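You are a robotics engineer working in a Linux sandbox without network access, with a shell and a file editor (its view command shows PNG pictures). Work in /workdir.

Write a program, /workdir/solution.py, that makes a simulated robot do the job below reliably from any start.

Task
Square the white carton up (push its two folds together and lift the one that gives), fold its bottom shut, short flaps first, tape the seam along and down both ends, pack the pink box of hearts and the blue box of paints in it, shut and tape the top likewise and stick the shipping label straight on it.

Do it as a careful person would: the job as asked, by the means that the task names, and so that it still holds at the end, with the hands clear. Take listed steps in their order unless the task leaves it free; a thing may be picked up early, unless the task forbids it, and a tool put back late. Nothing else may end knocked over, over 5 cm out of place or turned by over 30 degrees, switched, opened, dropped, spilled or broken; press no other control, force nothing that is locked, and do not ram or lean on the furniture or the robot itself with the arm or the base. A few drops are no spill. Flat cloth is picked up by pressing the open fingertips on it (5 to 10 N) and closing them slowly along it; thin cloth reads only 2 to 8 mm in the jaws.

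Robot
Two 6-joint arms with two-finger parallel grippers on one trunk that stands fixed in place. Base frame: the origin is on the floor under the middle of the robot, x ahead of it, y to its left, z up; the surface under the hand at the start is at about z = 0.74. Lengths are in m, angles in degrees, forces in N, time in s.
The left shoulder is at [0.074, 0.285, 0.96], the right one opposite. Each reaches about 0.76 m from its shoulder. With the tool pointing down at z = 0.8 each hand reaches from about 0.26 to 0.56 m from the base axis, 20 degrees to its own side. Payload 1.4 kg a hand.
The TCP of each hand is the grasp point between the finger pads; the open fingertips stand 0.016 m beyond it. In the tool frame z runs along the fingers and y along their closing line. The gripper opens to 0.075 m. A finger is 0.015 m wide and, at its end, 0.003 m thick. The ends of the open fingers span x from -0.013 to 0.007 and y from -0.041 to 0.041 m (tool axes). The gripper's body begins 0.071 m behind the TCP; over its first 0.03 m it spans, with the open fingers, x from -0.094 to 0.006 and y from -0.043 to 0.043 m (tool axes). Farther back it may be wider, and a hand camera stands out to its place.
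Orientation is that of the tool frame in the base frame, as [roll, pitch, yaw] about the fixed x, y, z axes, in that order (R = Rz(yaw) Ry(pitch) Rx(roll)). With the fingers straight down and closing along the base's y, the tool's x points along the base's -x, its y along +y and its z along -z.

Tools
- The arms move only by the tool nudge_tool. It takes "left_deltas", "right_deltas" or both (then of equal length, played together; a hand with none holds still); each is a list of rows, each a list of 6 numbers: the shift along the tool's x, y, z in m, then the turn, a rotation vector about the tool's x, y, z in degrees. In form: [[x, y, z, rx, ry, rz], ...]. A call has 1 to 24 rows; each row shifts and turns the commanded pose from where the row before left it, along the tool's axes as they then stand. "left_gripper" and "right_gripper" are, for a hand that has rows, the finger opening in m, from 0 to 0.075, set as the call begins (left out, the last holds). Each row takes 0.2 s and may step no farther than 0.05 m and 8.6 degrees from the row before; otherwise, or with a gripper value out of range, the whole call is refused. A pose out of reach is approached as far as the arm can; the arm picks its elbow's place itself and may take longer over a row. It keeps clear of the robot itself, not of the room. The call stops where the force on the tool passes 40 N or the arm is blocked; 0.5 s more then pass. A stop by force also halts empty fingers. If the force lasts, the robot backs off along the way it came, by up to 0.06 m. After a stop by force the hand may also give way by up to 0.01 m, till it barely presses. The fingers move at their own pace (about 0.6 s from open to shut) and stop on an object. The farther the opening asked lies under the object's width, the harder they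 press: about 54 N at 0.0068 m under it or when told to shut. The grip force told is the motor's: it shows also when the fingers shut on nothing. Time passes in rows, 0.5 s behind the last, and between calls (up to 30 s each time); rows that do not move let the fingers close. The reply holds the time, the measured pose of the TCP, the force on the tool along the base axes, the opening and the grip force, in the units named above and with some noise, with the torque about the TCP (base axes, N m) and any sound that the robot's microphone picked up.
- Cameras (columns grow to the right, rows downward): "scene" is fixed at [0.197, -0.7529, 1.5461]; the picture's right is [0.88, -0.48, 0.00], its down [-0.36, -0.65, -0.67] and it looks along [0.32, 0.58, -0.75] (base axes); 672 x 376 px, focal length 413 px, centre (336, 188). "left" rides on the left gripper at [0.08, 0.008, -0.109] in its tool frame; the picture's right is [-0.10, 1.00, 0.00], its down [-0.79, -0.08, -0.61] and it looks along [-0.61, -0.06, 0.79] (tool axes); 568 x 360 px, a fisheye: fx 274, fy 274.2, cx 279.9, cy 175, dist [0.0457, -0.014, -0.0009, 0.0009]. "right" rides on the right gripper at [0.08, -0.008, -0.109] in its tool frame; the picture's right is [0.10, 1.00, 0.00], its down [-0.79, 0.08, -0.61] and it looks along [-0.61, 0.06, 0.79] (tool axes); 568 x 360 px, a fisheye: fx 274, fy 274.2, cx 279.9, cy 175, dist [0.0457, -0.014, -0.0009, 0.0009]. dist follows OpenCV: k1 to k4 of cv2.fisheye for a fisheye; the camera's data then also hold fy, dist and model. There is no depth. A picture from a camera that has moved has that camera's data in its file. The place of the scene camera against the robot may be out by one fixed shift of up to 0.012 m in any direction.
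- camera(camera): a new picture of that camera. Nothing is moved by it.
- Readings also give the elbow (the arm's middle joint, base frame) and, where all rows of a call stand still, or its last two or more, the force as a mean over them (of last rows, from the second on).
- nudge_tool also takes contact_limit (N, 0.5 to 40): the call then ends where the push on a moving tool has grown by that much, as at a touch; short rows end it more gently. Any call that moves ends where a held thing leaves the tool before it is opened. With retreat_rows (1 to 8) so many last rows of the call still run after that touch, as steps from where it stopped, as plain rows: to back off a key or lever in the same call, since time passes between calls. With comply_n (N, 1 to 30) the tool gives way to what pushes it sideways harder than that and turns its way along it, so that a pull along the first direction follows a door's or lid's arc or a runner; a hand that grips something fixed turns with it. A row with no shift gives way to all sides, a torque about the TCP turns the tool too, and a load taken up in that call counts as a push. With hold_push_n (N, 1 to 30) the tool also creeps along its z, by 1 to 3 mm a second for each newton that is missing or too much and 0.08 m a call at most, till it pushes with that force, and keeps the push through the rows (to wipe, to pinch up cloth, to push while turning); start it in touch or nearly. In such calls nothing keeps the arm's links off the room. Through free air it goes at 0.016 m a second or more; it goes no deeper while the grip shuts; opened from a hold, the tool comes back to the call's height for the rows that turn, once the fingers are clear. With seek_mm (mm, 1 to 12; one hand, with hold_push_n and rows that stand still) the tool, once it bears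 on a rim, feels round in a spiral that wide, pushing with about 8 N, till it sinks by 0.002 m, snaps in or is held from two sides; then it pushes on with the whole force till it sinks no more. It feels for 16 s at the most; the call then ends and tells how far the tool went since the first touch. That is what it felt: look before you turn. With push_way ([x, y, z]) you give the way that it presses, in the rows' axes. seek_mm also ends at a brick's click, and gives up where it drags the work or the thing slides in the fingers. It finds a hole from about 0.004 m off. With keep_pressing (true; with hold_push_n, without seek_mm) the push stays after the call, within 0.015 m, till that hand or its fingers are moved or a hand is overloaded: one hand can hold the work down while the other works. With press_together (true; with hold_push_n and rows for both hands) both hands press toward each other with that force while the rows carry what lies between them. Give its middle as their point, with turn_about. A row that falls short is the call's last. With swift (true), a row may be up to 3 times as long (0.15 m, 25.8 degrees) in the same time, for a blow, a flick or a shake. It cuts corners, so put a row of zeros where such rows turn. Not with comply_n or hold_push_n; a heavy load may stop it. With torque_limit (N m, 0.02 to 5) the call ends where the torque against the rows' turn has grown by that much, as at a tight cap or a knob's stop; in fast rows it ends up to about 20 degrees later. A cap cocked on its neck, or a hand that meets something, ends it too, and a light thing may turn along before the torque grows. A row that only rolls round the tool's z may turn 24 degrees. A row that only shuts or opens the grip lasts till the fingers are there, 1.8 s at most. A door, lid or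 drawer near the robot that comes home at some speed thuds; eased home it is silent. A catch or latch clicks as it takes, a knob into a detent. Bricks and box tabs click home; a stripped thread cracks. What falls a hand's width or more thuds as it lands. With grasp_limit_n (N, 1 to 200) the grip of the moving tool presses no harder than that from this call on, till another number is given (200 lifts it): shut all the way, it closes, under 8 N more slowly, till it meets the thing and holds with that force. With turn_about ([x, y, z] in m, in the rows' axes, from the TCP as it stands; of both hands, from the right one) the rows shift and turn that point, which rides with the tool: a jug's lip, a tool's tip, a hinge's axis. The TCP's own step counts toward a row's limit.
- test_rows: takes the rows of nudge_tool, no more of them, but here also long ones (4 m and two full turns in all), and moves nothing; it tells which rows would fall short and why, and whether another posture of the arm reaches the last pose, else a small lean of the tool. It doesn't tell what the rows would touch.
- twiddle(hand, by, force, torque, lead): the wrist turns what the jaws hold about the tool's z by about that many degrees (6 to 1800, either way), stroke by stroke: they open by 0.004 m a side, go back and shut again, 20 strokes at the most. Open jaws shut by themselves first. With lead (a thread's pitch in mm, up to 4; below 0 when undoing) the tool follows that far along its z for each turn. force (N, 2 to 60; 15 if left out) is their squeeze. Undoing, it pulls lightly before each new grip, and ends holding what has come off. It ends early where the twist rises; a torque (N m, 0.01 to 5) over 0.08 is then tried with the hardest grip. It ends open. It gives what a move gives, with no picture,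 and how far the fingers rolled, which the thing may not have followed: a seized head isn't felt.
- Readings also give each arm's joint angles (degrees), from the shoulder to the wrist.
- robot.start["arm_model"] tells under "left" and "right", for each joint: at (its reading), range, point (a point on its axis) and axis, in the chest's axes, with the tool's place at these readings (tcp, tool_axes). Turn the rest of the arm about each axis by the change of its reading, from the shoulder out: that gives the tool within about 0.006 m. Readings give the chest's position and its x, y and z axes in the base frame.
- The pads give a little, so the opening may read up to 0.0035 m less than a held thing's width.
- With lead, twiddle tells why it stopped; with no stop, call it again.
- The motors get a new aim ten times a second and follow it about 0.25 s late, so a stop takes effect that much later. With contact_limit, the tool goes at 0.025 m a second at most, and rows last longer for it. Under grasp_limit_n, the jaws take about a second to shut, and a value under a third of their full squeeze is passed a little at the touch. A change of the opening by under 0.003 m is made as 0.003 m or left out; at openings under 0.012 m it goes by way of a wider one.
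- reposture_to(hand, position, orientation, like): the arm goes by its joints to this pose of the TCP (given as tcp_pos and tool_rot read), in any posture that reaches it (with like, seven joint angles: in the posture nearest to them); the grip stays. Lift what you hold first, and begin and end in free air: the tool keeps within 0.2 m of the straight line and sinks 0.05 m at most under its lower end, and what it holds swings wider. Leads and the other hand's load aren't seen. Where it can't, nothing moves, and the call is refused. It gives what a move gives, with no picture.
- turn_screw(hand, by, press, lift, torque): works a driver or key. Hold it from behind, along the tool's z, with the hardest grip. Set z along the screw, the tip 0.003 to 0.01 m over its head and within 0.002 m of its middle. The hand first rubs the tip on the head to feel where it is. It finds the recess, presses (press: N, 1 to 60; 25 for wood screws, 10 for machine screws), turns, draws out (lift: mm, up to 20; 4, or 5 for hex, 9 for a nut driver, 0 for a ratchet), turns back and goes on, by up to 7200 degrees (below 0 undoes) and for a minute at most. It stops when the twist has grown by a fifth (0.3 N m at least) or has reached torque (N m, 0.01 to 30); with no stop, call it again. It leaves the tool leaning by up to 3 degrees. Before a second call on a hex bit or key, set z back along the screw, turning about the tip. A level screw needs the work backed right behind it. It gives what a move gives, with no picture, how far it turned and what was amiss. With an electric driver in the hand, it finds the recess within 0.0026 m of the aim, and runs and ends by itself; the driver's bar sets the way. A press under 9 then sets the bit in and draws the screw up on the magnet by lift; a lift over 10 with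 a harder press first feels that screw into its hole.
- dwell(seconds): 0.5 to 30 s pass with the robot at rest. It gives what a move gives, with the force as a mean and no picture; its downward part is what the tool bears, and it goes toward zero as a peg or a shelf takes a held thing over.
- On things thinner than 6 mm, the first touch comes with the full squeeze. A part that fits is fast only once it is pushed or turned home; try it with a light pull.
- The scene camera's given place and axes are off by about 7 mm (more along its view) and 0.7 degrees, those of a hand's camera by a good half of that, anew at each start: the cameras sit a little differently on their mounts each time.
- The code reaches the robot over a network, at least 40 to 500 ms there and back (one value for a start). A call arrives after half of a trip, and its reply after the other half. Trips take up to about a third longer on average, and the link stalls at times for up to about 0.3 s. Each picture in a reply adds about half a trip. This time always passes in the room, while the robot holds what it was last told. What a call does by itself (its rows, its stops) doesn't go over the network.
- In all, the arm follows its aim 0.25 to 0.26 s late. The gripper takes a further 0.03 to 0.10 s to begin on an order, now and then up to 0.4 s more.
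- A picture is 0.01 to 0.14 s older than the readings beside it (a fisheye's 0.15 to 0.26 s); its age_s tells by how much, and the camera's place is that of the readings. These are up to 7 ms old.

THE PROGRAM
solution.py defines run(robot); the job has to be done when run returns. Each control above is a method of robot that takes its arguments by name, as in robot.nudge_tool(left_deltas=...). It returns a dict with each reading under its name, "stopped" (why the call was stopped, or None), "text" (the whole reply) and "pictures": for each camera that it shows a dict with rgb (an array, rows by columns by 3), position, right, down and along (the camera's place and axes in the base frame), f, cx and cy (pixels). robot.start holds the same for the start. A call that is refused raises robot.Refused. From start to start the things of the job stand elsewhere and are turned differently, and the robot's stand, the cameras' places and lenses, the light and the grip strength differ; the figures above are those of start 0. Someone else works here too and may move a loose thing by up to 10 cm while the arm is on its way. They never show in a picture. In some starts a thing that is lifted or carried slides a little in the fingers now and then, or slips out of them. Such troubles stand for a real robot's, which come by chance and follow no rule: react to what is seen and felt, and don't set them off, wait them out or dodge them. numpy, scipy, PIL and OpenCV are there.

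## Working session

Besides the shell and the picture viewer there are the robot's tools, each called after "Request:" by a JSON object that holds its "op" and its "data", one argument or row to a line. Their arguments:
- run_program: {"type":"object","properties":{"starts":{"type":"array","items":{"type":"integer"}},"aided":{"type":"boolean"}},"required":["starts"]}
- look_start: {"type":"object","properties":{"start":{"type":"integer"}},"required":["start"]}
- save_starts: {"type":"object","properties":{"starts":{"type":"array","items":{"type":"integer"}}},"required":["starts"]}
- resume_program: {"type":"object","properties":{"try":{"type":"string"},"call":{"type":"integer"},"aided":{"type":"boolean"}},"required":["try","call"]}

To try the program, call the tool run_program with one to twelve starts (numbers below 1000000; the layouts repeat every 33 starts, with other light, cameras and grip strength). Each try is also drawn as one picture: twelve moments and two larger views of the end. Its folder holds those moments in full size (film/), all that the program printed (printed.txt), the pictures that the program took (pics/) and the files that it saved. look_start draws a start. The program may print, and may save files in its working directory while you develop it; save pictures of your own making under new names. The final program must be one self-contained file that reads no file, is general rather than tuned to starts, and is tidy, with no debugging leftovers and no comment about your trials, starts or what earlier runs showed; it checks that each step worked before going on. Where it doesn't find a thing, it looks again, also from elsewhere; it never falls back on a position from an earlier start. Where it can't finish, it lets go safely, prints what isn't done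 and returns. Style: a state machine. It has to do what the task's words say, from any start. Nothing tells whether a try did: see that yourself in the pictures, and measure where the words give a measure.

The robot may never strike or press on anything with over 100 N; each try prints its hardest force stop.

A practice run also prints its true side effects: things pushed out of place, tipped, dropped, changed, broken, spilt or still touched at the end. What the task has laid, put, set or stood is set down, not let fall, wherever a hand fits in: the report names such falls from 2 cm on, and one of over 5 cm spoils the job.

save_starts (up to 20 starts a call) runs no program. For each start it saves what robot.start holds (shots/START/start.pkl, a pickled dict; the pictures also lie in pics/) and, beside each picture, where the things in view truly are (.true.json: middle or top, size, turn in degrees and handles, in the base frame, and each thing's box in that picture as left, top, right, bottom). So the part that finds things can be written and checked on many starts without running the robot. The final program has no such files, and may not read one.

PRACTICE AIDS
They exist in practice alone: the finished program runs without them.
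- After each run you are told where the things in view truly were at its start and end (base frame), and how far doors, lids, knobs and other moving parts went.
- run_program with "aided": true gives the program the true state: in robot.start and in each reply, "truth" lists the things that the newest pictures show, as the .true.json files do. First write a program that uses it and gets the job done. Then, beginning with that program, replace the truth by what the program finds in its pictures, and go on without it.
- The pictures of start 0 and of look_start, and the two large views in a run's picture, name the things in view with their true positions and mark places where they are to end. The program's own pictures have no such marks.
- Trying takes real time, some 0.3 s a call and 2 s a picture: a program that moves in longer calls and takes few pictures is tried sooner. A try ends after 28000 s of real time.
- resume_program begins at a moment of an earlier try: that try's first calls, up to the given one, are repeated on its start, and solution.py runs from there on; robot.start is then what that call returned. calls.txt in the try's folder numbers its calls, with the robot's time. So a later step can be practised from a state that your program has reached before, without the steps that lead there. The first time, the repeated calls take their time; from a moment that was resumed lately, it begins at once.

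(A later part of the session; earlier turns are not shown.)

```bash
cd /workdir && cat src/b_arms.py
```

```text
# ---------------------------------------------------------------- arms

STIFFNESS = np.radians([80, 80, 80, 10, 10, 10])  # N m a degree
FLEX = vec(0.04, 0.04, 0.04, 0.6, 0.6, 0.6)  # degrees a N m that the motors' readings miss
FRICTION = vec(0.3, 0.7, 1.0, 0.9, 0.55, 0.58)  # degrees
TRIM_LIMIT = vec(3, 4.5, 4, 14, 12, 12)
MOST_LEAD = 0.078  # a command much farther ahead of the tool counts as a blocked arm
HAND_WEIGHT, HAND_CENTRE = 9.5, vec(-0.04, 0, -0.11)
ARM_GUARD = 0.01
ELBOW_ROOM = 0.035
SIGHT = vec(-0.37, 0, 0.93)  # the middle of a hand camera's free view, in the tool frame


class Slipped(Setback):
    """What a hand carried has left it, above a known point."""

    def __init__(self, name, point):
        super().__init__(f'the {name} slipped out of the hand')
        self.name, self.point = name, point


@dataclass
class Aim:
    """The tool point `at` is to be at p, with the tool turned R, pushing with `force`.

    Along the direction `soft` the place is left to what the tool touches.
    """
    p: np.ndarray
    R: np.ndarray
    at: np.ndarray = field(default_factory=TIP.copy)
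    force: np.ndarray = field(default_factory=ZERO.copy)
    soft: np.ndarray = None

    @property
    def tcp(self):
        return self.p - self.R @ self.at

    def by(self, shift):
        return replace(self, p=self.p + shift)

    def back(self, distance):
        return self.by(-distance * self.R[:, 2])

    def pushing(self, force, soft=None):
        return replace(self, force=force, soft=soft)


@dataclass
class Load:
    """What a hand carries, in the tool frame."""
    name: str
    weight: float
    centre: np.ndarray
    spheres: np.ndarray


class Arm:
    """One arm: where it truly is, and which commands bring its soft joints to an aim."""

    def __init__(self, name, start):
        self.name, self.side = name, SIDES[name]
        self.offset, self.trim, self.sense = np.zeros((3, 6))
        self.base = ZERO, np.eye(3)
        self.friction = FRICTION.copy()
        self.load = self.aim = None
        self.adrift = False
        self.read(start)
        self.command, self.aim = self.reading, self.here()
        picture, (p, R) = start['pictures'][name], self.reading
        self.given_mount = R.T @ (picture['position'] - p), R.T @ camera_axes(picture)
        self.mount = self.given_mount

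    def read(self, reply):
        turned = Rotation.from_euler('xyz', reply[self.name + '_tool_rot'], degrees=True)
        self.reading = np.array(reply[self.name + '_tcp_pos']), turned.as_matrix()
        self.gap = reply[self.name + '_finger_gap']
        self.locate()

    def locate(self):
        self.q = self.true_angles(inverse(self.side, *self.reading)[0])
        self.p, self.R = self.pose(self.q)

    def pose(self, q):
        p, R = forward(self.side, q)
        return self.base[0] + p @ self.base[1].T, self.base[1] @ R

    def solve(self, aim):
        return inverse(self.side, (aim.tcp - self.base[0]) @ self.base[1], self.base[1].T @ aim.R)

    def true_angles(self, read):
        q = read + self.offset
        return q - FLEX * (self.hand_torque(q) + self.work_torque(q, self.aim))

    def torque(self, q, at, force):
        p, R = forward(self.side, q)
        return force @ jacobian(self.side, q, p + R @ at)[:3]

    def hand_torque(self, q):
        return self.torque(q, HAND_CENTRE, HAND_WEIGHT * Z)

    def work_torque(self, q, aim):
        carrying = self.torque(q, self.load.centre, self.load.weight * Z) if self.load else 0
        return carrying + (self.torque(q, aim.at, aim.force) if aim else 0)

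    def point(self, at=TIP):
        return self.p + self.R @ at

    def faces(self, point):
        return unit((point - self.point(self.mount[0])) @ self.R) @ SIGHT > cos(48)

    def leaning(self, p, lean, bearing=0):
        """Fingers down at p, their closing line across a bearing, leant away from the shoulder for reach."""
        return turn(np.cross(unit((p - shoulder(self.side)) * LEVEL), Z), lean) @ tool(bearing, 0)

    def eased(self, aim):
        """The aim leant away from the shoulder just as far as the arm's reach needs."""
        axis = np.cross(unit((aim.p - shoulder(self.side)) * LEVEL), Z)
        aims = [replace(aim, R=turn(axis, lean) @ aim.R) for lean in range(0, 45, 2)]
        return next((each for each in aims if self.margin(each) > 6), aims[-1])

    def here(self, at=TIP):
        return Aim(self.point(at), self.R, at)

    def posture(self, q):
        return Aim(*self.pose(q), ZERO)

    def angles(self, aim):
        return self.solve(aim)[0]

    def margin(self, *aims):
        """How many degrees the joints stay inside their range at these aims."""
        least = []
        for aim in aims:
            q, margin = self.solve(aim)
            least.append(min(margin + 4, (q - self.offset - LOWER).min(), (UPPER + self.offset - q).min()))
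        return min(least)

    def spheres(self, q=None, gap=None):
        hand = hand_spheres(self.gap if gap is None else gap)
        hand = np.vstack([hand, self.load.spheres]) if self.load else hand
        return placed(arm_spheres(self.side, self.q if q is None else q, hand), *self.base)

    def yielded(self, aim, lead=0.0):
        if aim.soft is None:
            return aim
        ahead = (self.point(aim.at) - aim.p) @ aim.soft + lead * np.sign(aim.force @ aim.soft)
        return aim.by(aim.soft * np.clip(ahead, -0.02, 0.02))

    def between(self, a, b, share, by_joints):
        if by_joints:
            p, R = self.pose(self.angles(a) * (1 - share) + self.angles(b) * share)
            p = p + R @ b.at
        else:
            p, R = (a.tcp + a.R @ b.at) * (1 - share) + b.p * share, a.R @ turn(turn_between(a.R, b.R), share)
        return Aim(p, R, b.at, a.force * (1 - share) + b.force * share)

    def motor_angles(self, q, aim, allowance=0.0):
        """The command under which the arm bears its load and an aim's push at the true angles q."""
        work = self.work_torque(q, aim)
        lead = work / STIFFNESS + allowance
        lead *= MOST_LEAD / max(norm(forward(self.side, q + lead)[0] - forward(self.side, q)[0]), MOST_LEAD)
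        q = q - self.offset + FLEX * (work + self.hand_torque(q)) + lead
        return np.clip(q, LOWER + 1 + vec(0, 0, 15, 0, 0, 0), UPPER - 1)

    def commands(self, aims):
        """Joint commands for a way, with an allowance for sag and for friction."""
        resting, self.sense = self.q, np.zeros(6)
        commands = [inverse(self.side, *self.command)[0]]
        for aim in aims:
            q, margin = self.solve(aim)
            if margin < -4:
                raise Setback(f'the {self.name} hand cannot reach {aim.p.round(2)}')
            moves = np.abs(q - resting) > 0.12
            self.sense, resting = np.where(moves, np.sign(q - resting), self.sense), np.where(moves, q, resting)
            commands.append(self.motor_angles(q, aim, self.trim + self.friction * self.sense))
        return commands


def stride(a, b, step, angle):
    """How many rows it takes from pose a to pose b."""
    return max(1, int(np.ceil(max(norm(b[0] - a[0]) / step, norm(turn_between(a[1], b[1])) / angle))))


class Rig:
    """Both arms and the cameras."""

    def __init__(self, robot):
        self.robot = robot
        self.arms = {name: Arm(name, robot.start) for name in SIDES}
        self.left, self.right = self.arms.values()
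        self.scene_pose = None
        self.obstacles = {'table': Block(vec(0.7, 0, TABLE - 0.1), vec(1.2, 3, 0.2))}
        self.heard = ''
        self.random = np.random.default_rng(0)

    def other(self, arm):
        return self.left if arm is self.right else self.right

    def call(self, control, **arguments):
        try:
            reply = getattr(self.robot, control)(**arguments)
        except self.robot.Refused as refusal:
            raise Setback(f'{control} was refused: {refusal}')
        for arm in self.arms.values():
            arm.read(reply)
        self.heard += ''.join(line for line in reply['text'].splitlines() if line.startswith('heard'))
        return reply

    def send(self, poses, jaws, **options):
        """Plays commanded poses as rows; tells why they were stopped, if they were."""
        for first in range(0, len(next(iter(poses.values()))), 24):
            arguments = {name + '_gripper': float(np.clip(gap, 0, OPEN)) for name, gap in jaws.items()}
            for name, way in poses.items():
                way = [self.arms[name].command] + way[first:first + 24]
                arguments[name + '_deltas'] = [[*map(float, R.T @ (p2 - p)), *map(float, turn_between(R, R2))]
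                                               for (p, R), (p2, R2) in zip(way, way[1:])]
            reply = self.call('nudge_tool', **arguments, **options)
            short = [arm for name, arm in self.arms.items() if f'{name} hand out of reach' in reply['text']]
            for name, way in poses.items():
                self.arms[name].command = way[first:first + 24][-1]
            for arm in self.arms.values() if reply['stopped'] else short:
                arm.command, arm.adrift = arm.reading, arm.adrift or not reply['stopped']
            if reply['stopped'] or short:
                return reply['stopped'] or 'a hand fell short of its way'
        return None

    def way_points(self, legs, step, angle, by_joints):
        """Aims at even steps along the legs, equally many for each hand."""
        points = {name: [] for name in legs}
        last = {name: self.arms[name].yielded(self.arms[name].aim) for name in legs}
        for k in range(max(map(len, legs.values()))):
            goal = {name: self.arms[name].yielded(way[min(k, len(way) - 1)], 0.002) for name, way in legs.items()}
            count = max(stride((last[name].tcp, last[name].R), (aim.tcp, aim.R), step, angle)
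                        for name, aim in goal.items())
            for name, aim in goal.items():
                points[name] += [self.arms[name].between(last[name], aim, (i + 1) / count, by_joints)
                                 for i in range(count)]
            last = goal
        return points

    def poses(self, points, still):
        commands = {name: self.arms[name].commands(aims) for name, aims in points.items()}
        poses = {name: [] for name in points}
        for k in range(len(next(iter(points.values())))):
            count = max(stride(forward(SIDES[name], way[k]), forward(SIDES[name], way[k + 1]), 0.044, 7.8)
                        for name, way in commands.items())
            count = max(count, *(int(np.abs(way[k + 1] - way[k]).max() / 10) + 1 for way in commands.values()))
            for name, way in commands.items():
                poses[name] += zip(*forward(SIDES[name], np.linspace(way[k], way[k + 1], count + 1)[1:]))
        return {name: way + way[-1:] * still for name, way in poses.items()}

    def move(self, left=None, right=None, times=1, gain=0.7, step=0.03, angle=6, still=2, free=False,
             by_joints=False, jaws=None, retries=2):
        """Takes each hand through its aims, then trims its commands by `gain` of what is missing.

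        A free move starts untrimmed. `times` repeats the last aim.
        """
        legs = {name: way if isinstance(way, list) else [way] for name, way in zip(SIDES, (left, right)) if way}
        arms = [self.arms[name] for name in legs]
        for _ in range(times):
            points = self.way_points(legs, step, angle, by_joints)
            before = {arm.name: arm.q for arm in arms}
            for arm in arms:
                arm.trim = arm.trim * (not free)
            poses = self.poses(points, still)
            for arm in arms:
                legs[arm.name] = legs[arm.name][-1:]
                arm.aim = legs[arm.name][0]
            stopped = self.send(poses, jaws or {})
            if stopped:
                return self.after_stop(stopped, retries, gain=gain, step=step, jaws=jaws)
            for arm in arms:
                missing = arm.angles(arm.yielded(arm.aim)) - arm.q
                if not free:
                    arm.trim = np.clip(arm.trim + gain * missing, -TRIM_LIMIT, TRIM_LIMIT)
                elif still >= 3 and not arm.load:
                    lag = np.clip(missing * arm.sense, -0.6, 0.6) * (np.abs(arm.q - before[arm.name]) > 1.5)
                    arm.friction = np.clip(arm.friction + 0.25 * lag, 0.4 * FRICTION, 1.8 * FRICTION)

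    def after_stop(self, reason, retries, **options):
        """A stop drops both hands' commands. Card that springs out of empty jaws, or a command that has run too far
        ahead, is no reason to end a move."""
        goals = {name: arm.aim for name, arm in self.arms.items()}
        for arm in self.arms.values():
            arm.aim = arm.here(arm.aim.at)
            if arm.load and 'held thing' in reason and f'{arm.name} hand' in reason:
                arm.load, lost = None, arm.load
                raise Slipped(lost.name, arm.point(lost.centre))
            if 'blocked' in reason and f'{arm.name} hand' in reason:
                arm.trim, retries = 0.3 * arm.trim, retries - 1
        if retries > 0 and ('held thing' in reason or 'blocked' in reason):
            return self.move(**goals, **options, retries=retries - 1)
        for arm in self.arms.values():
            arm.trim = np.zeros(6)
        raise Setback(reason)

    def grip(self, limit=200, **gaps):
        stopped = self.send({name: [self.arms[name].command] for name in gaps}, gaps, grasp_limit_n=limit)
        if stopped:
            self.after_stop(stopped, 0)

    def back_off(self, arm):
        """Draws a hand back from whatever it may touch; empty jaws let go first."""
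        arm.aim, arm.trim = arm.here(), np.zeros(6)
        if arm.adrift:
            self.anchor(arm)
        if not arm.load and arm.gap < 0.02:
            self.move(**{arm.name: arm.aim}, jaws={arm.name: 0.025}, free=True, still=4)
        if self.clearance(arm, arm.q, self.other(arm).spheres()) < ELBOW_ROOM:
            ways = [arm.aim.back(back).by(up * Z) for back, up in product((0, 0.03, 0.06), (0.02, 0.04, 0.07))]
            ways = [aim for aim in ways if arm.margin(aim) > 2]
            if ways:
                room = self.clearance(arm, np.array([arm.angles(aim) for aim in ways]), self.other(arm).spheres())
                self.move(**{arm.name: ways[np.argmax(room)]}, free=True)

    def anchor(self, arm):
        """Makes the commanded pose known again after a row fell short."""
        p, R = arm.reading
        self.call('reposture_to', hand=arm.name, position=p.tolist(),
                  orientation=Rotation.from_matrix(R).as_euler('xyz', degrees=True).tolist())
        arm.command, arm.adrift, arm.aim = (p, R), False, arm.here()

    def room(self, spheres, ignore=()):
        """How far an arm's spheres, from the forearm on, are from the robot's body and from the obstacles."""
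        lower = spheres[..., 6:, :]
        blocks = ROBOT_BODY + [block for name, block in self.obstacles.items() if name not in ignore]
        return np.min([(block.distance(lower[..., :3]) - lower[..., 3]).min(-1) for block in blocks], 0)

    def clearance(self, arm, q, other, ignore=()):
        spheres = arm.spheres(q)
        return np.minimum(sphere_gap(spheres, other) - ARM_GUARD, self.room(spheres, ignore))

    def route(self, arm, goal, other, ignore):
        """Postures that lead round the obstacles to the goal, and how far the way cuts into them."""
        def judge(vias):
            ends = np.broadcast_to([arm.q, goal], (len(vias), 2, 6))
            corners = np.concatenate([ends[:, :1], vias, ends[:, 1:]], 1)
            way = np.linspace(corners[:, :-1], corners[:, 1:], 8, endpoint=False, axis=2).reshape(len(vias), -1, 6)
            gaps, tcp = self.clearance(arm, way, other, ignore), forward(arm.side, way)[0]
            wanted = np.minimum(ELBOW_ROOM, (at_ends + 0.25 * norm(tcp[:, :, None] - end_points)).min(-1) - 0.004)
            lack = np.maximum(wanted - gaps, 0).max(1)
            return lack, lack * 100 + np.abs(np.diff(corners, axis=1)).max(2).sum(1) / 400

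        at_ends = self.clearance(arm, np.array([arm.q, goal]), other, ignore)
        end_points = forward(arm.side, np.array([arm.q, goal]))[0]
        best, spread = np.linspace(arm.q, goal, 4)[1:3], np.full((2, 6), 22.0)
        lack = judge(best[None])[0][0]
        if lack == 0:
            return [], 0
        for _ in range(7):
            noise = self.random.normal(size=(60, 2, 6)) + self.random.normal(size=(60, 1, 6))
            vias = np.clip(best + 0.7 * spread * noise, LOWER + vec(90, 45, 35, 10, 15, 10), UPPER - 10)
            vias[0] = best
            lacks, costs = judge(vias)
            elite = np.argsort(costs)[:8]
            best, lack, spread = vias[elite[0]], lacks[elite[0]], 0.5 * spread + 0.5 * vias[elite].std(0)
        return [arm.posture(q) for q in best], lack

    def travel(self, left=None, right=None, jaws=None, ignore=()):
        """Takes the hands through free air, round the known things and each other."""
        goals = {name: aim for name, aim in zip(SIDES, (left, right)) if aim}
        options = dict(free=True, by_joints=True, step=0.045, angle=8, still=3)
        for name in goals:
            if self.arms[name].adrift:
                self.anchor(self.arms[name])
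        ends = {name: self.arms[name].angles(aim) for name, aim in goals.items()}
        if len(goals) == 2:
            ways = [np.linspace(arm.q, ends[name], 16) for name, arm in self.arms.items()]
            gaps = np.minimum(self.clearance(self.left, ways[0], self.right.spheres(ways[1]), ignore),
                              self.clearance(self.right, ways[1], self.left.spheres(ways[0]), ignore))
            if gaps.min() >= min(ELBOW_ROOM, gaps[0], gaps[-1]) - 0.002:
                return self.move(**goals, jaws=jaws, **options)

        def blocked(name):
            arm = self.arms[name]
            return -sphere_gap(arm.spheres(ends[name]), self.other(arm).spheres())

        for name in sorted(goals, key=blocked):
            arm = self.arms[name]
            vias, lack = self.route(arm, ends[name], self.other(arm).spheres(), ignore)
            if lack > ELBOW_ROOM:
                raise Setback(f'the {name} hand has no free way')
            self.move(**{name: vias + [goals[name]]}, jaws={name: jaws[name]} if name in (jaws or {}) else None,
                      **options)

    def vantage(self, arm, point, views, way=None):
        """A free posture from which a hand's camera sees a point: along a way, or from another side than the views."""
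        q = self.random.uniform(LOWER + vec(75, 50, 30, 12, 20, 12), UPPER - vec(100, 40, 35, 12, 20, 12), (40000, 6))
        p, R = arm.pose(q)
        sight = point - p - R @ arm.mount[0]
        ray = unit(sight)
        cost = (6 * norm(np.einsum('ni,nij->nj', ray, R) - SIGHT) + 8 * np.abs(norm(sight) - 0.34)
                + 2 * (np.abs(ray[:, 2] + 0.72) if way is None else 2 * norm(ray - way)) + np.abs(q - arm.q).max(1) / 200)
        for view in views:
            cost += 0.8 * np.exp(-4 * norm(ray - unit(point - view.position)) ** 2)
        best = np.argsort(cost)[:300]
        room = self.clearance(arm, q[best], self.other(arm).spheres())
        return arm.posture(q[best[np.argmin(cost[best] + 100 * np.maximum(0.05 - room, 0))]])

    def look(self, camera):
        picture = self.robot.camera(camera=camera)['pictures'][camera]
        view = View(camera, picture, np.vstack([arm.spheres() for arm in self.arms.values()]))
        if camera in self.arms:
            arm = self.arms[camera]
            R = view.axes @ arm.given_mount[1].T
            view.read = inverse(arm.side, view.position - R @ arm.given_mount[0], R)[0]
        self.place(view)
        return view

    def place(self, view):
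        """Gives a view its calibrated pose."""
        if view.camera in self.arms:
            arm = self.arms[view.camera]
            view.q = arm.true_angles(view.read)
            p, R = arm.pose(view.q)
            view.position, view.axes = p + R @ arm.mount[0], R @ arm.mount[1]
        elif self.scene_pose:
            view.position, view.axes = self.scene_pose
```

```bash
cd /workdir && cat src/f_carton.py src/g_scene.py src/h_carrying.py
```

```text
# ---------------------------------------------------------------- the opened carton

HALF_LENGTH, HALF_WIDTH = LENGTH / 2 + CARD, WIDTH / 2 + CARD
RIM_HEIGHT = {'lying': TABLE + 2 * HALF_WIDTH, 'bottom up': TABLE + LONG_FLAP + HEIGHT + 0.002,
              'upright': TABLE + HEIGHT + 0.003}


@dataclass
class Carton:
    """The carton as a tube: lying on its front wall, standing on its top flaps, or upright.

    Its state is x, y, the bearing of u (along the seam, to the robot's right), the angle from u to the end walls,
    and how far the upper flaps are folded in: right, left (the short ones), back and front (the long ones).
    """
    stance: str
    state: np.ndarray

    @property
    def u(self):
        return heading(self.state[2])

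    @property
    def v(self):
        return heading(self.state[2] + 90)

    @property
    def rim(self):
        return at_height(self.state, RIM_HEIGHT[self.stance])

    @property
    def flaps(self):
        return self.state[4:]

    def at(self, along, across=0.0, up=0.0):
        return self.rim + along * self.u + across * self.v + up * Z

    def strip(self, start, end):
        """Rows of points across the carton, along a line between two places given from the middle of its rim."""
        return self.rim + np.linspace(start, end, 50)[:, None] + np.linspace(-0.056, 0.056, 15)[:, None] * self.v

    def shape(self, state):
        long, short = HALF_LENGTH * X, HALF_WIDTH * heading(state[3])
        walls = [(long, short, SHORT_FLAP, CARD), (-long, -short, SHORT_FLAP, CARD),
                 (short, -long, LONG_FLAP, 0), (-short, long, LONG_FLAP, 0)]
        faces, depth = [], HEIGHT + 0.003
        for (middle, half, flap, drop), fold in zip(walls, state[4:]):
            inward, hinge = unit(np.cross(Z, half)), half - 0.006 * unit(half) * (0.6 + drop / CARD)
            faces += [quad(middle - drop * Z, half, (drop - depth) * Z),
                      quad(middle - drop * Z, hinge, flap * (cos(fold) * Z + sin(fold) * inward))]
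            if self.stance != 'upright':
                faces.append(quad(middle - depth * Z, hinge, (drop - flap + 0.001) * Z))
        if self.stance == 'upright':
            faces.append(quad(-short - depth * Z, long, 2 * short))
        if self.stance == 'lying':
            return posed((faces + short + depth / 2 * Z) @ turn(X, -90) + TABLE * Z, state)
        return posed(faces + RIM_HEIGHT[self.stance] * Z, state)

    def block(self):
        corners = self.shape(self.state).reshape(-1, 3) @ turn(Z, self.state[2])
        low, high = corners.min(0), corners.max(0)
        return Block(turn(Z, self.state[2]) @ (low + high) / 2, high - low, self.state[2])


def unbroken_tape(views, strip, outward):
    """The share of a strip before the first gap in its tape, which is browner than the card on either side."""
    taped = np.zeros(len(strip), bool)
    for view in views:
        if unit(view.position - strip.mean((0, 1))) @ outward > 0.3:
            red, _, blue = np.moveaxis(view.sample(np.float32(view.rgb), view.project(strip)) + 6, -1, 0)
            brown = np.where(view.shows(strip), np.log(red / blue), np.nan)
            taped |= brown[:, 6:9].min(1) > np.fmin.reduce(brown[:, [0, 1, -2, -1]], 1) + 0.22
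    return np.argmax(np.r_[np.convolve(taped, np.ones(7), 'valid') == 0, np.zeros(6), 1]) / len(strip)


def tape_lengths(carton, views):
    """The length of tape down the right wall, along the seam and down the left wall."""
    end, down = HALF_LENGTH * carton.u, -0.08 * Z
    lines = [(end, end + down, carton.u), (0.96 * end, -0.96 * end, Z), (-end, down - end, -carton.u)]
    return vec(*(norm(b - a) * unbroken_tape(views, carton.strip(a, b), outward) for a, b, outward in lines))


# ---------------------------------------------------------------- what is where

# Poses (x, y, z, bearing, tilt, roll) of the left and right hand from which the table is first looked over.
SURVEY = [((0.36, 0.23, 0.90, -80, 5, -90), (0.31, -0.19, 0.90, -60, 30, -65)),
          ((0.44, -0.05, 0.95, -5, 35, 45), (0.36, -0.46, 0.90, -35, 10, -45)),
          ((0.42, 0.24, 0.91, 35, 40, 90), (0.45, -0.10, 1.00, 70, 35, 35)),
          ((0.50, 0.25, 0.98, -20, 20, 40), (0.47, -0.43, 0.93, 35, 30, 100)),
          ((0.34, 0.37, 0.88, -55, 5, -65), (0.48, -0.20, 0.94, -10, 15, 45)),
          ((0.49, 0.19, 0.94, -50, 40, -60), (0.47, -0.44, 0.94, -65, 30, 25)),
          ((0.28, 0.11, 0.92, -60, 30, -70), (0.48, -0.16, 0.90, 20, 35, 95)),
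          ((0.44, 0.20, 0.99, 35, 30, -30), (0.45, -0.51, 0.92, -60, 20, 20)),
          ((0.47, 0.23, 0.91, 35, 5, -35), (0.44, -0.59, 0.95, -30, 25, 55))]
WELL_SEEN, PLAINLY_SEEN = 0.6, 0.7


def pose_aim(pose):
    return Aim(vec(*pose[:3]), tool(*pose[3:]))


def rest(name):
    """Where a hand waits, out of the way of the other."""
    return pose_aim((0.36, 0.34 * SIDES[name], 0.95, 0, 15, 0))


class Scene:
    """Where the things were last seen, and the ways to look for them."""

    def __init__(self, rig):
        self.rig = rig
        self.places = {}
        self.carton = None
        self.packed = []
        self.front = self.left_end = None

    def note(self, name, place):
        self.places[name] = place
        self.rig.obstacles[name] = block_at(place, *ROOM[name])

    def note_carton(self, carton):
        self.carton = carton
        self.rig.obstacles['carton'] = carton.block()

    def forget(self, name):
        self.rig.obstacles.pop(name, None)

    def lost(self):
        """The things that have left a hand unseen."""
        return [name for name in self.places if name not in self.rig.obstacles and name in GRIPS and name not in self.packed]

    def room(self, points, ignore=()):
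        """How far points are from the robot's body and from the things on the table."""
        blocks = [block for name, block in self.rig.obstacles.items() if name not in ('table', *ignore)]
        return np.min([block.distance(points) for block in blocks + ROBOT_BODY], 0)

    def aim_cost(self, arm, aims, gap, ignore):
        """How badly aims suit an arm, by its joints' range and by the things that it comes near."""
        margin = arm.margin(*aims, aims[0].by(0.06 * Z))
        if margin < 3:
            return np.inf
        room = self.rig.room(arm.spheres(np.array([arm.angles(aim) for aim in aims]), gap), ignore).min()
        return max(12 - margin, 0) / 10 + 200 * max(0.008 - room, 0)

    def survey(self):
        rig, views = self.rig, []
        rig.obstacles['unknown'] = Block(vec(0.6, 0, TABLE), vec(0.9, 2, 0.18))
        for poses in SURVEY:
            rig.travel(*map(pose_aim, poses))
            views += [rig.look('left'), rig.look('right')]
        views.append(rig.look('scene'))
        marks = calibrate(rig, views)
        self.front, self.left_end = find_table(views)
        for name in FINDERS:
            self.find(name, rig.arms.values(), views=views)
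        self.forget('unknown')
        rig.obstacles['leaflet'] = find_leaflet(marks, [rig.obstacles[name] for name in FINDERS])

    def pictures(self, point):
        return [self.rig.look(camera) for camera in ['scene'] + [name for name, arm in self.rig.arms.items()
                                                                 if arm.faces(point)]]

    def look_again(self, arm, point, views, way=None):
        self.rig.travel(**{arm.name: self.rig.vantage(arm, point, views, way)}, jaws={arm.name: OPEN})
        return views + [self.rig.look(arm.name)]

    def find(self, name, free=(), views=None, doubt=0.0015):
        """Finds a loose thing, first near where it was. Free hands go to look from elsewhere if need be."""
        last, free = self.places.get(name), list(free)
        views = views or self.pictures(at_height(last, TABLE))

        def allowed(points, reach):
            inside = anywhere(points) if last is None else near(last, reach)(points)
            return inside & ~near(self.places['gun'], 0.14)(points) if name in BOXES else inside

        for attempt in range(5):
            found = FINDERS[name](views, partial(allowed, reach=0.13 + 0.1 * attempt))
            if found.support > WELL_SEEN and found.doubt[:2].max() < doubt:
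                self.note(name, found.state)
                return found.state
            if not free:
                break
            centre = found.state if last is None or attempt % 2 else last
            views = self.look_again(free[attempt % len(free)], at_height(centre, TABLE), views)
        raise Setback(f'the {name} was not found')

    def still_at(self, name, place, tolerance, free):
        """Whether a thing lies where it was, seen without taking a hand away."""
        aims = [arm.aim for arm in free]
        shift = self.find(name, free, doubt=max(tolerance / 5, 0.0015)) - place
        stayed = all(arm.aim is aim for arm, aim in zip(free, aims))
        return stayed and norm(shift[:2]) < tolerance and abs(wrap(shift[2], 180)) < 500 * tolerance

    def measure(self, expected, spread, free=(), views=None):
        """Fits the carton to new pictures, starting from how it is expected, then from guesses round that."""
        free, middle = list(free), expected.rim - 0.04 * Z
        views, guess = views or self.pictures(middle), expected.state
        for attempt in range(4):
            found = fit(expected.shape, guess, spread, views, 'card')
            for noise in self.rig.random.normal(size=(6 + 8 * attempt, len(spread))):
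                if found.support < PLAINLY_SEEN:
                    other = fit(expected.shape, expected.state + (2 + attempt) * noise * spread, spread, views, 'card')
                    found = max(found, other, key=lambda each: each.support)
            if found.support > WELL_SEEN and found.doubt[:2].max() < 0.0012:
                self.note_carton(replace(expected, state=found.state))
                return self.carton
            if not free:
                break
            views, guess = self.look_again(free[attempt % len(free)], middle, views), found.state
        raise Setback('the carton is not as expected')

    def views_of_ends(self):
        """Pictures that show the carton's top and both its end walls."""
        views = []
        for arm in self.rig.arms.values():
            outward = -arm.side * self.carton.u
            points = self.carton.strip(HALF_LENGTH * outward, HALF_LENGTH * outward - 0.07 * Z)
            for _ in range(3):
                views = self.look_again(arm, points.mean((0, 1)), views, unit(-outward - 0.7 * Z))
                if views[-1].shows(points).mean() > 0.97:
                    break
        return views + [self.rig.look('scene')]


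# ---------------------------------------------------------------- carrying the boxes and the gun

HOVER, CARRY = 0.04, 0.045


@dataclass
class Grip:
    """How a thing is taken, and the load that it is in its own frame, whose origin lies on the table."""
    opening: float
    width: float
    squeeze: float
    load: Load


def box_grip(name, size):
    middle = size[2] / 2 * Z
    return Grip(OPEN, size[1], 15, Load(name, 0.7, middle, beads(middle - 0.042 * X, middle + 0.042 * X, 0.024, 5)))


GRIPS = {name: box_grip(name, size) for name, (size, _) in BOXES.items()}
GRIPS['gun'] = Grip(0.06, 0.021, 200, Load('gun', 4.5, vec(0.075, 0.02, 0.029), np.vstack([
    beads((-0.09, 0, 0), (0.03, 0, 0), 0.017, 5), beads((0.15, -0.015, 0), GUN_ROLLER, 0.028, 2),
    [(*GUN_ROLL + 0.03 * heading(angle), 0.03) for angle in range(0, 360, 45)]]) + (0, 0, 0.029, 0)))


def outline(size):
    """Points round a footprint."""
    faces = box_faces((*-size[:2] / 2, 0), (*size[:2] / 2, TABLE - 0.1))[-1:]
    return np.vstack([faces[0], edge_points(faces, np.full(4, 7))[0]])


class Carrier:
    """Picks things up and sets them down with one hand."""

    def __init__(self, scene, hand):
        self.scene, self.rig, self.arm = scene, scene.rig, scene.rig.arms[hand]
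        self.taken = None

    def go(self, way, **options):
        self.rig.move(**{self.arm.name: way}, **options)

    def grasp_cost(self, name, grasp):
        return self.scene.aim_cost(self.arm, [grasp], GRIPS[name].opening, (name, 'sheet', 'table'))

    def pick(self, name, planner):
        """Takes a thing by the grasp that a planner gives first, once it is seen to lie under the hand."""
        arm, grip = self.arm, GRIPS[name]
        for _ in range(4):
            place, plan = self.scene.places[name], planner()
            self.rig.travel(**{arm.name: plan[0].by(HOVER * Z)}, jaws={arm.name: grip.opening})
            if self.scene.still_at(name, place, 0.008, [arm]):
                break
        else:
            raise Setback(f'the {name} does not keep still')
        grasp = plan[0].by((self.scene.places[name] - place) * LEVEL)
        self.go(grasp.by(0.025 * Z))
        self.go(grasp, times=2)
        self.rig.grip(grip.squeeze, **{arm.name: 0})
        if abs(arm.gap - grip.width) > 0.007:
            raise Setback(f'the {name} is not in the jaws')
        origin = (at_height(self.scene.places[name], TABLE) - arm.p) @ arm.R
        axes = grasp.R.T @ turn(Z, place[2])
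        arm.load = replace(grip.load, centre=origin + axes @ grip.load.centre, spheres=placed(grip.load.spheres, origin, axes))
        self.taken = name, grasp, self.scene.places[name]
        self.scene.forget(name)
        self.go(grasp.by(CARRY * Z), free=True)
        return plan

    def let_go(self, release, opening):
        self.go(release.by(0.012 * Z), times=2)
        self.go(release.by(-0.002 * Z), gain=0)
        self.arm.load = None
        self.go(release, gain=0)
        self.rig.grip(**{self.arm.name: opening})

    def put(self, name, release, spot):
        self.rig.travel(**{self.arm.name: release.by(CARRY * Z)})
        self.let_go(release, GRIPS[name].opening)
        self.go(release.by(0.06 * Z), free=True)
        self.scene.note(name, spot)
        self.scene.find(name, [self.arm])

    def put_down(self):
        """Sets what the hand holds down where it was taken."""
        if self.arm.load:
            self.put(*self.taken)


def box_grasp(name, place, flip, tilt, lean=0, offset=0.0, base=TABLE):
    """The jaws across a box, tilted along it and leant across it, off its middle toward the hand's camera."""
    top = at_height(place, base + BOXES[name][0][2] - 0.004) - offset * heading(place[2] + flip)
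    return Aim(top, turn(Z, place[2] + flip) @ turn(X, lean) @ tool(0, tilt), ZERO)


class Boxes(Carrier):
    """Takes the boxes out of the way, and later into the carton."""

    def best_grasp(self, name, place, flip, tilt, offset=0.0):
        grasps = [(abs(lean) / 10, box_grasp(name, place, flip, tilt, lean, offset)) for lean in (0, -8, 8, -18, 18)]
        return min(((cost + self.grasp_cost(name, grasp), grasp) for cost, grasp in grasps), key=lambda pair: pair[0])

    def intrusion(self, name, place, keep_out):
        """How far a box at this place reaches into a block, beyond the table, or too near other things."""
        points = posed(outline(BOXES[name][0]), place)
        return max(-keep_out.distance(points).min(), self.scene.front + 0.015 - points[:, 0].min(),
                   points[:, 1].max() - self.scene.left_end + 0.005, 0.025 - self.scene.room(points, [name]).min())

    def plan_shift(self, name, keep_out):
        """Grasps that take a box from its place to a handy one outside a block."""
        place = self.scene.places[name]

        def spot_cost(spot):
            reach = norm((spot - shoulder(1))[:2])
            return (60 * max(self.intrusion(name, spot, keep_out), 0) + 12 * max(reach - 0.42, 0.2 - reach, 0)
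                    + spot[0] + spot[1] + abs(spot[2] + 60) / 300)

        spots = [vec(*spot) for spot in product(np.arange(self.scene.front + 0.04, 0.6, 0.02),
                                                np.arange(0.18, 0.44, 0.016), range(-90, 1, 18))]
        plans, spots = [], sorted(spots, key=spot_cost)[:30:3]
        for flip, tilt in product((0, 180), range(-20, 51, 10)):
            cost, grasp = self.best_grasp(name, place, flip, tilt)
            for spot, spot_flip in product(spots, (0, 180)) if np.isfinite(cost) else ():
                release_cost, release = self.best_grasp(name, spot, spot_flip, tilt)
                plans.append((cost + release_cost + abs(tilt) / 40 + 2 * spot_cost(spot), grasp, release, spot))
        return cheapest(plans, f'the {name} is out of reach')

    def shift(self, name, keep_out):
        self.put(name, *self.pick(name, partial(self.plan_shift, name, keep_out))[1:])

    def plan_packing(self, name):
        """A grasp and a release in the carton. The lower box is held so that the camera passes outside the flap."""
        carton, lower = self.scene.carton, name == PACKING_ORDER[0]
        base = TABLE + 2 * CARD + (0 if lower else BOXES[PACKING_ORDER[0]][0][2])
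        offset, plans = 0.022 if lower else 0.01, []
        for flip, tilt in product((0, 180), (-7, -2, 4) if lower else (-7, 0, 6)):
            cost, grasp = self.best_grasp(name, self.scene.places[name], flip, tilt, offset)
            release = box_grasp(name, carton.state[:3], 0, min(tilt, -5) if lower else tilt, 0, offset, base)
            plans.append((cost + abs(tilt - (-7 if lower else 2)) / 10, grasp, release))
        return cheapest(plans, f'the {name} cannot be taken upright')

    def pack(self, name):
        release = self.pick(name, partial(self.plan_packing, name))[1]
        heights = np.linspace(self.scene.carton.rim[2] + LONG_FLAP + 0.055, release.p[2] + 0.025, 5)
        way = [self.arm.eased(replace(release, p=at_height(release.p, z))) for z in heights]
        self.rig.travel(left=way[0])
        self.go(way[0])
        self.go(way[1:], step=0.015)
        self.let_go(self.arm.eased(release), BOXES[name][0][1] + 0.016)
        self.go(way[::-1], step=0.02, free=True)


def gun_grasp(place, tilt, backward=False):
    return Aim(at_height(place, GUN_HEIGHT), tool(place[2] + 180 * backward, tilt), ZERO)


class Gun(Carrier):
    """Turns the gun so that it can be taken for taping, which is with the hand's camera over the roll."""

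    def plan_move(self, spots, spot_cost):
        place, plans = self.scene.places['gun'], []
        for tilt, backward in product(range(0, 51, 8), (False, True)):
            grasp = gun_grasp(place, tilt, backward)
            cost = self.grasp_cost('gun', grasp) + abs(tilt - 8) / 40
            for spot in spots if np.isfinite(cost) else ():
                release = gun_grasp(spot, tilt, backward)
                plans.append((cost + self.grasp_cost('gun', release) + spot_cost(spot), grasp, release, spot))
        return cheapest(plans, 'the gun is out of reach')

    def parking_cost(self, spot):
        roll, nose = posed(np.array([GUN_ROLL, GUN_ROLLER]), spot)
        astray = max(self.scene.front + 0.07 - roll[0], -0.52 - roll[1], roll[1] + 0.43, nose[1] + 0.35,
                     0.05 - self.scene.room(at_height(nose, TABLE), ['gun']), 0)
        margin = self.arm.margin(*(gun_grasp(spot, slant, True).by(up * Z) for slant in (-10, 14) for up in (0, 0.06)))
        return 100 * astray + max(16 - margin, 0) / 4 + abs(spot[2] - 65) / 100

    def turn_round(self):
        spots = sorted((vec(*spot) for spot in product(np.arange(0.28, 0.46, 0.02), np.arange(-0.6, -0.47, 0.02),
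                                                       range(40, 90, 6))), key=self.parking_cost)[:24]
        self.put('gun', *self.pick('gun', partial(self.plan_move, spots, self.parking_cost))[1:])

    def lies_handy(self):
        return self.parking_cost(self.scene.places['gun']) < 3

    def plan_taking(self, slant):
        grasp = gun_grasp(self.scene.places['gun'], slant, True)
        return cheapest([(self.grasp_cost('gun', grasp), grasp)], 'the gun does not lie handy')

    def take(self, slant):
        self.pick('gun', partial(self.plan_taking, slant))

    def put_back(self, home):
        self.put('gun', *self.pick('gun', partial(self.plan_move, [home], lambda spot: 0))[1:])
```

```bash
cd /workdir && cat src/i_opening.py
```

```text
# ---------------------------------------------------------------- opening and moving the carton

SHEET_PRESS = 7
FRONT_CORNER = vec(-0.013, 0, 0.016)  # of the fingertips
SPAN = WIDTH + CARD / 2


def in_step(*poses):
    """Ways for both hands, from poses of both."""
    return {name: [pose[name] for pose in poses] for name in SIDES}


def clamp(middle, u, dip, splay, roll, out=0.0, force=0.0):
    """Both shut hands point at the end walls, splayed toward a direction that dips below the horizontal."""
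    aims, toward = {}, cos(dip) * np.cross(Z, u) - sin(dip) * Z
    for name, side in SIDES.items():
        inward = side * u
        R = frame(cos(splay) * inward + sin(splay) * toward, toward) @ turn(Z, -side * roll)
        aims[name] = Aim(middle - (HALF_LENGTH + out) * inward, R, force=force * (inward + 0.05 * Z))
    return aims


class Handling:
    """Slides, opens, stands up and turns over the carton."""

    def __init__(self, scene):
        self.scene, self.rig = scene, scene.rig
        self.left, self.right = self.rig.left, self.rig.right

    def depth_of_work(self, size, y, best):
        """How far ahead a footprint lies clear of the feeder, as near to the best depth as may be."""
        def cost(x):
            room = self.scene.room(posed(outline(size), vec(x, y, -90)), ('sheet', 'carton', 'gun', *BOXES)).min()
            return abs(x - best) + 5 * max(0.012 - room, 0)

        return min(np.arange(0.34, 0.48, 0.005), key=cost)

    def sheet_goal(self):
        return vec(self.depth_of_work(vec(0.46, SHEET[1]), -0.02, max(0.43, self.scene.front + 0.11)), -0.075, -90)

    def closing_place(self, stance):
        """Where both arms can fold and tape; nearer the robot, that is farther to the right."""
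        x = self.depth_of_work(vec(0.22, 0.16), -0.08, max(0.41, self.scene.front + 0.085))
        return vec(x, 0.8 * (x - 0.4) - (0.1 if stance == 'upright' else 0.078), -89.5)

    def turning_place(self):
        return vec(self.depth_of_work(vec(0.22, 0.26), 0, max(0.43, self.scene.front + 0.11)), 0, -90)

    def packing_place(self):
        return vec(max(0.38, self.scene.front + 0.065), 0.02, -90)

    def presses(self, arm, points):
        """Fingertips on the sheet at these points, as upright as the arm's reach allows, or None."""
        for lean in (5, 11, 17, 22):
            aims = [Aim(point, arm.leaning(point, lean)) for point in points]
            if arm.margin(*aims, aims[0].by(0.03 * Z)) > 8 and min(p[0] for p in points) > self.scene.front + 0.02:
                return aims
        return None

    def stroke(self, start, end):
        """Ways for the hands that take the sheet from one place to another; one hand cannot turn it."""
        places = np.linspace(start, end, 4)

        def way(arm, offset):
            return self.presses(arm, [at_height(place, TABLE + 0.009) + turn(Z, place[2] - start[2]) @ offset
                                      for place in places])

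        across = 0.09 * heading(90 - (end[2] - start[2]) / 2)
        ways = {name: way(arm, arm.side * across) for name, arm in self.rig.arms.items()}
        if all(ways.values()):
            return ways
        for lead, (name, arm) in product((0, 0.04, 0.08), self.rig.arms.items()) if end[2] == start[2] else ():
            aims = way(arm, lead * unit((end - start) * LEVEL))
            if aims:
                return {name: aims}
        return None

    def next_stroke(self, goal):
        start = self.scene.places['sheet']
        points = outline(SHEET)

        def cost(end):
            way = np.array([posed(points, place) for place in np.linspace(start, end, 7)])
            room = self.scene.room(way, ['sheet']).min(1)
            return (abs(wrap(end[2] - goal[2])) / 100 + norm((end - goal)[:2])
                    + 30 * np.maximum(min(0.012, room[0]) - room, 0).max())

        turning = np.clip(wrap(goal[2] - start[2]), -45, 45)
        ends = [vec(goal[0] + dx, goal[1] + dy, start[2] + share * turning) for dx, dy, share in
                product(np.arange(-0.06, 0.07, 0.03), np.arange(-0.12, 0.07, 0.03), (1, 0.5, 0))]
        for end in sorted(ends, key=cost):
            ways = self.stroke(start, end)
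            if ways:
                return ways, end
        raise Setback('the flat carton is out of reach')

    def slide_sheet(self, goal):
        rig, start = self.rig, self.scene.places['sheet']
        ways, end = self.next_stroke(goal)
        rig.travel(**{name: ways[name][0].by(0.03 * Z) if name in ways else rest(name) for name in SIDES},
                   jaws=dict.fromkeys(SIDES, 0))
        if not self.scene.still_at('sheet', start, 0.015, rig.arms.values()):
            return
        rig.move(**{name: way[0].by(0.01 * Z) for name, way in ways.items()})
        rig.move(**{name: way[0].pushing(-SHEET_PRESS * Z) for name, way in ways.items()}, gain=0)
        rig.move(**{name: [aim.pushing(2 * unit(aim.p - way[0].p) - SHEET_PRESS * Z, Z) for aim in way[1:]]
                    for name, way in ways.items()}, times=3, step=0.015)
        rig.move(**{name: rig.arms[name].here().by(0.06 * Z) for name in ways}, free=True)
        self.scene.note('sheet', end)
        self.scene.find('sheet', rig.arms.values())

    def stop(self, carton, tilt, out):
        """The left fingertips on the table beside the left fold."""
        return Aim(at_height(carton.at(-HALF_LENGTH - out), TABLE + 0.002), tool(carton.state[2], tilt, -90))

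    def set_down(self, **aims):
        """Sets fingertips straight down on the table; gives where they stand."""
        self.rig.move(**{name: aim.by(0.007 * Z) for name, aim in aims.items()}, times=2)
        self.rig.move(**aims, gain=0)
        self.rig.move(**{name: aim.pushing(-3 * Z) for name, aim in aims.items()}, gain=0)
        return [self.rig.arms[name].here(aim.at) for name, aim in aims.items()]

    def lift_fold(self, tilt):
        """Pushes the two folds together and lifts the right one. Gives the tube as it is then expected."""
        rig = self.rig
        for _ in range(3):
            place = self.scene.places['sheet']
            tube = Carton('lying', np.r_[place - (WIDTH / 2) * heading(place[2]), 25, np.zeros(4)])
            u, stop = tube.u, self.stop(tube, 38, 0.007)
            poke = Aim(at_height(tube.at(HALF_LENGTH + WIDTH + 0.012), TABLE + 0.02 * sin(tilt)),
                       tool(place[2] + 180, tilt), FRONT_CORNER)
            rig.travel(stop.by(0.04 * Z), poke.by(0.04 * Z), jaws={'left': 0, 'right': 0.06})
            if self.scene.still_at('sheet', place, 0.004, rig.arms.values()):
                break
        else:
            raise Setback('the flat carton does not keep still')
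        stop, poke = self.set_down(left=stop, right=poke)
        rig.move(right=poke.by(0.001 * Z), gain=0)
        rig.move(stop.pushing(-3 * Z), poke.by(0.001 * Z - 0.02 * u).pushing(-2 * u), gain=0.3, step=0.01)
        rig.move(stop.pushing(5 * u - 3 * Z), self.right.aim.pushing(-8 * u, u), gain=0.3, times=2)
        hinge = self.right.point(FRONT_CORNER) - SPAN * u
        self.scene.forget('sheet')
        for angle, push in ((3, 10), (5, 14), (7, 18), (11, 19), (18, 17), (28, 12), (42, 7), (58, 4), (76, 2.5)):
            outward, onward = cos(angle) * u + sin(angle) * Z, cos(angle) * Z - sin(angle) * u
            rig.move(stop.pushing(max(push * cos(angle) - 2, 0) * u - 3 * Z),
                     Aim(hinge + SPAN * outward, poke.R, poke.at, 0.7 * onward - push * outward, outward),
                     gain=0.4, step=0.012, angle=3)
        rig.move(stop, [replace(poke, p=hinge + radius * (cos(angle) * u + sin(angle) * Z))
                        for angle, radius in ((58, SPAN), (40, SPAN + 0.01), (32, SPAN + 0.05))], free=True)
        rig.move(left=stop.by(0.03 * Z - 0.02 * u), free=True)
        return tube

    def over_bend(self, tube):
        """Leans the tube over so far that it springs back square. The right jaws straddle its upper corner."""
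        rig, u, start = self.rig, tube.u, tube.state[3]
        hinge, gap, tilt = at_height(tube.at(HALF_LENGTH - CARD / 2), TABLE + CARD / 2), 0.05, 30

        def corner(angle, out=0.0, press=0.0):
            behind = gap * (cos(tilt) + sin(tilt) * cos(max(angle, 60)) / sin(max(angle, 60)))
            p = hinge + SPAN * (cos(angle) * u + sin(angle) * Z) + (CARD / 2 + out - behind) * u
            return Aim(p + (0.006 * (press == 0) + out) * Z, tool(tube.state[2] + 180, tilt, 90), TIP + gap / 2 * Y,
                       -press * Z)

        stop = self.stop(tube, 50, 0.006)
        rig.travel(stop.by(0.04 * Z - 0.02 * u), corner(start, 0.035), jaws={'left': 0, 'right': gap})
        stop = self.set_down(left=stop)[0].pushing(-3 * Z)
        rig.move(right=corner(start, 0.008))
        for angles in np.array_split(np.linspace(start, 108, 12), 3):
            rig.move(right=[corner(angle) for angle in angles], gain=0.5, step=0.015)
        rig.move(right=corner(110, press=3), gain=0.3)
        rig.move(left=[stop.pushing(ZERO).by(0.006 * Z - 0.012 * u), stop.pushing(ZERO).by(0.03 * Z - 0.12 * u)],
                 free=True)
        for angle in (120, 130, 137):
            rig.move(right=corner(angle, press=3), gain=0.4, step=0.012)
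        rig.move(right=[corner(angle) for angle in (125, 110, 95, 80)] + [corner(76, 0.04)], free=True, step=0.02)
        return replace(tube, state=np.r_[tube.state[:3], 84, np.zeros(4)])

    def tumble(self, carton, grasp, poses, place, height, lift):
        """Lifts the carton by its end walls, turns it through poses of the clamp, and sets it down at a place."""
        rig, landing, u = self.rig, at_height(place, height), heading(place[2])
        rig.travel(**clamp(grasp + 0.01 * Z, carton.u, *poses[0] + 10 * Y, 0.025), jaws=dict.fromkeys(SIDES, 0))
        rig.move(**clamp(grasp, carton.u, *poses[0], 0.01), times=2)
        for force in (3, 7):
            rig.move(**clamp(grasp, carton.u, *poses[0], 0, force), gain=0)
        out = norm(self.left.point() - self.right.point()) / 2 - HALF_LENGTH
        if abs(out) > 0.012:
            raise Setback('the carton is not between the hands')
        self.scene.forget('carton')
        way = [clamp(at_height(grasp + share * (landing - grasp), height + lift), unit(carton.u + share * (u - carton.u)),
                     *pose, out, 7) for share, pose in zip(np.linspace(0, 1, len(poses)), poses)]
        rig.move(**way[0], gain=0, step=0.015)
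        for first in range(1, len(way), 5):
            rig.move(**in_step(*way[first:first + 5]), gain=0, step=0.015)
        for up in (0.012, -0.008):
            rig.move(**clamp(landing + up * Z, u, *poses[-1], out, 7), gain=0, step=0.015)
        rig.move(**clamp(landing, u, *poses[-1], 0.01), free=True)
        rig.move(**in_step(clamp(landing, u, *poses[-1], 0.03), clamp(landing + 0.03 * Z, u, *poses[-1] + 12 * Y, 0.05)),
                 free=True)

    def stand_up(self, tube):
        """Stands the lying tube on its top flaps, which point away from the robot."""
        place = self.closing_place('bottom up')
        self.tumble(tube, at_height(tube.at(HALF_WIDTH * cos(tube.state[3]), -0.002), TABLE + HALF_WIDTH),
                    np.linspace((50, 15, -15), (65, 15, 61), 11), place, TABLE + SHEET[1] / 2 + 0.002, 0.033)
        return Carton('bottom up', np.r_[place, tube.state[3], np.zeros(4)])

    def turn_over(self, carton):
        place = self.packing_place()
        self.tumble(carton, carton.at(0, 0, -0.07), np.linspace((37, 15, 10), (70, 15, 153), 21), place,
                    TABLE + 0.073, 0.082)
        return Carton('upright', np.r_[place, 90, np.zeros(4)])

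    def shift(self, carton, place):
        grasp = carton.at(0, 0, -0.03)
        self.tumble(carton, grasp, np.full((2, 3), (65, 15, 95)), place, grasp[2], 0.014)
        return replace(carton, state=np.r_[place, carton.state[3:]])
```

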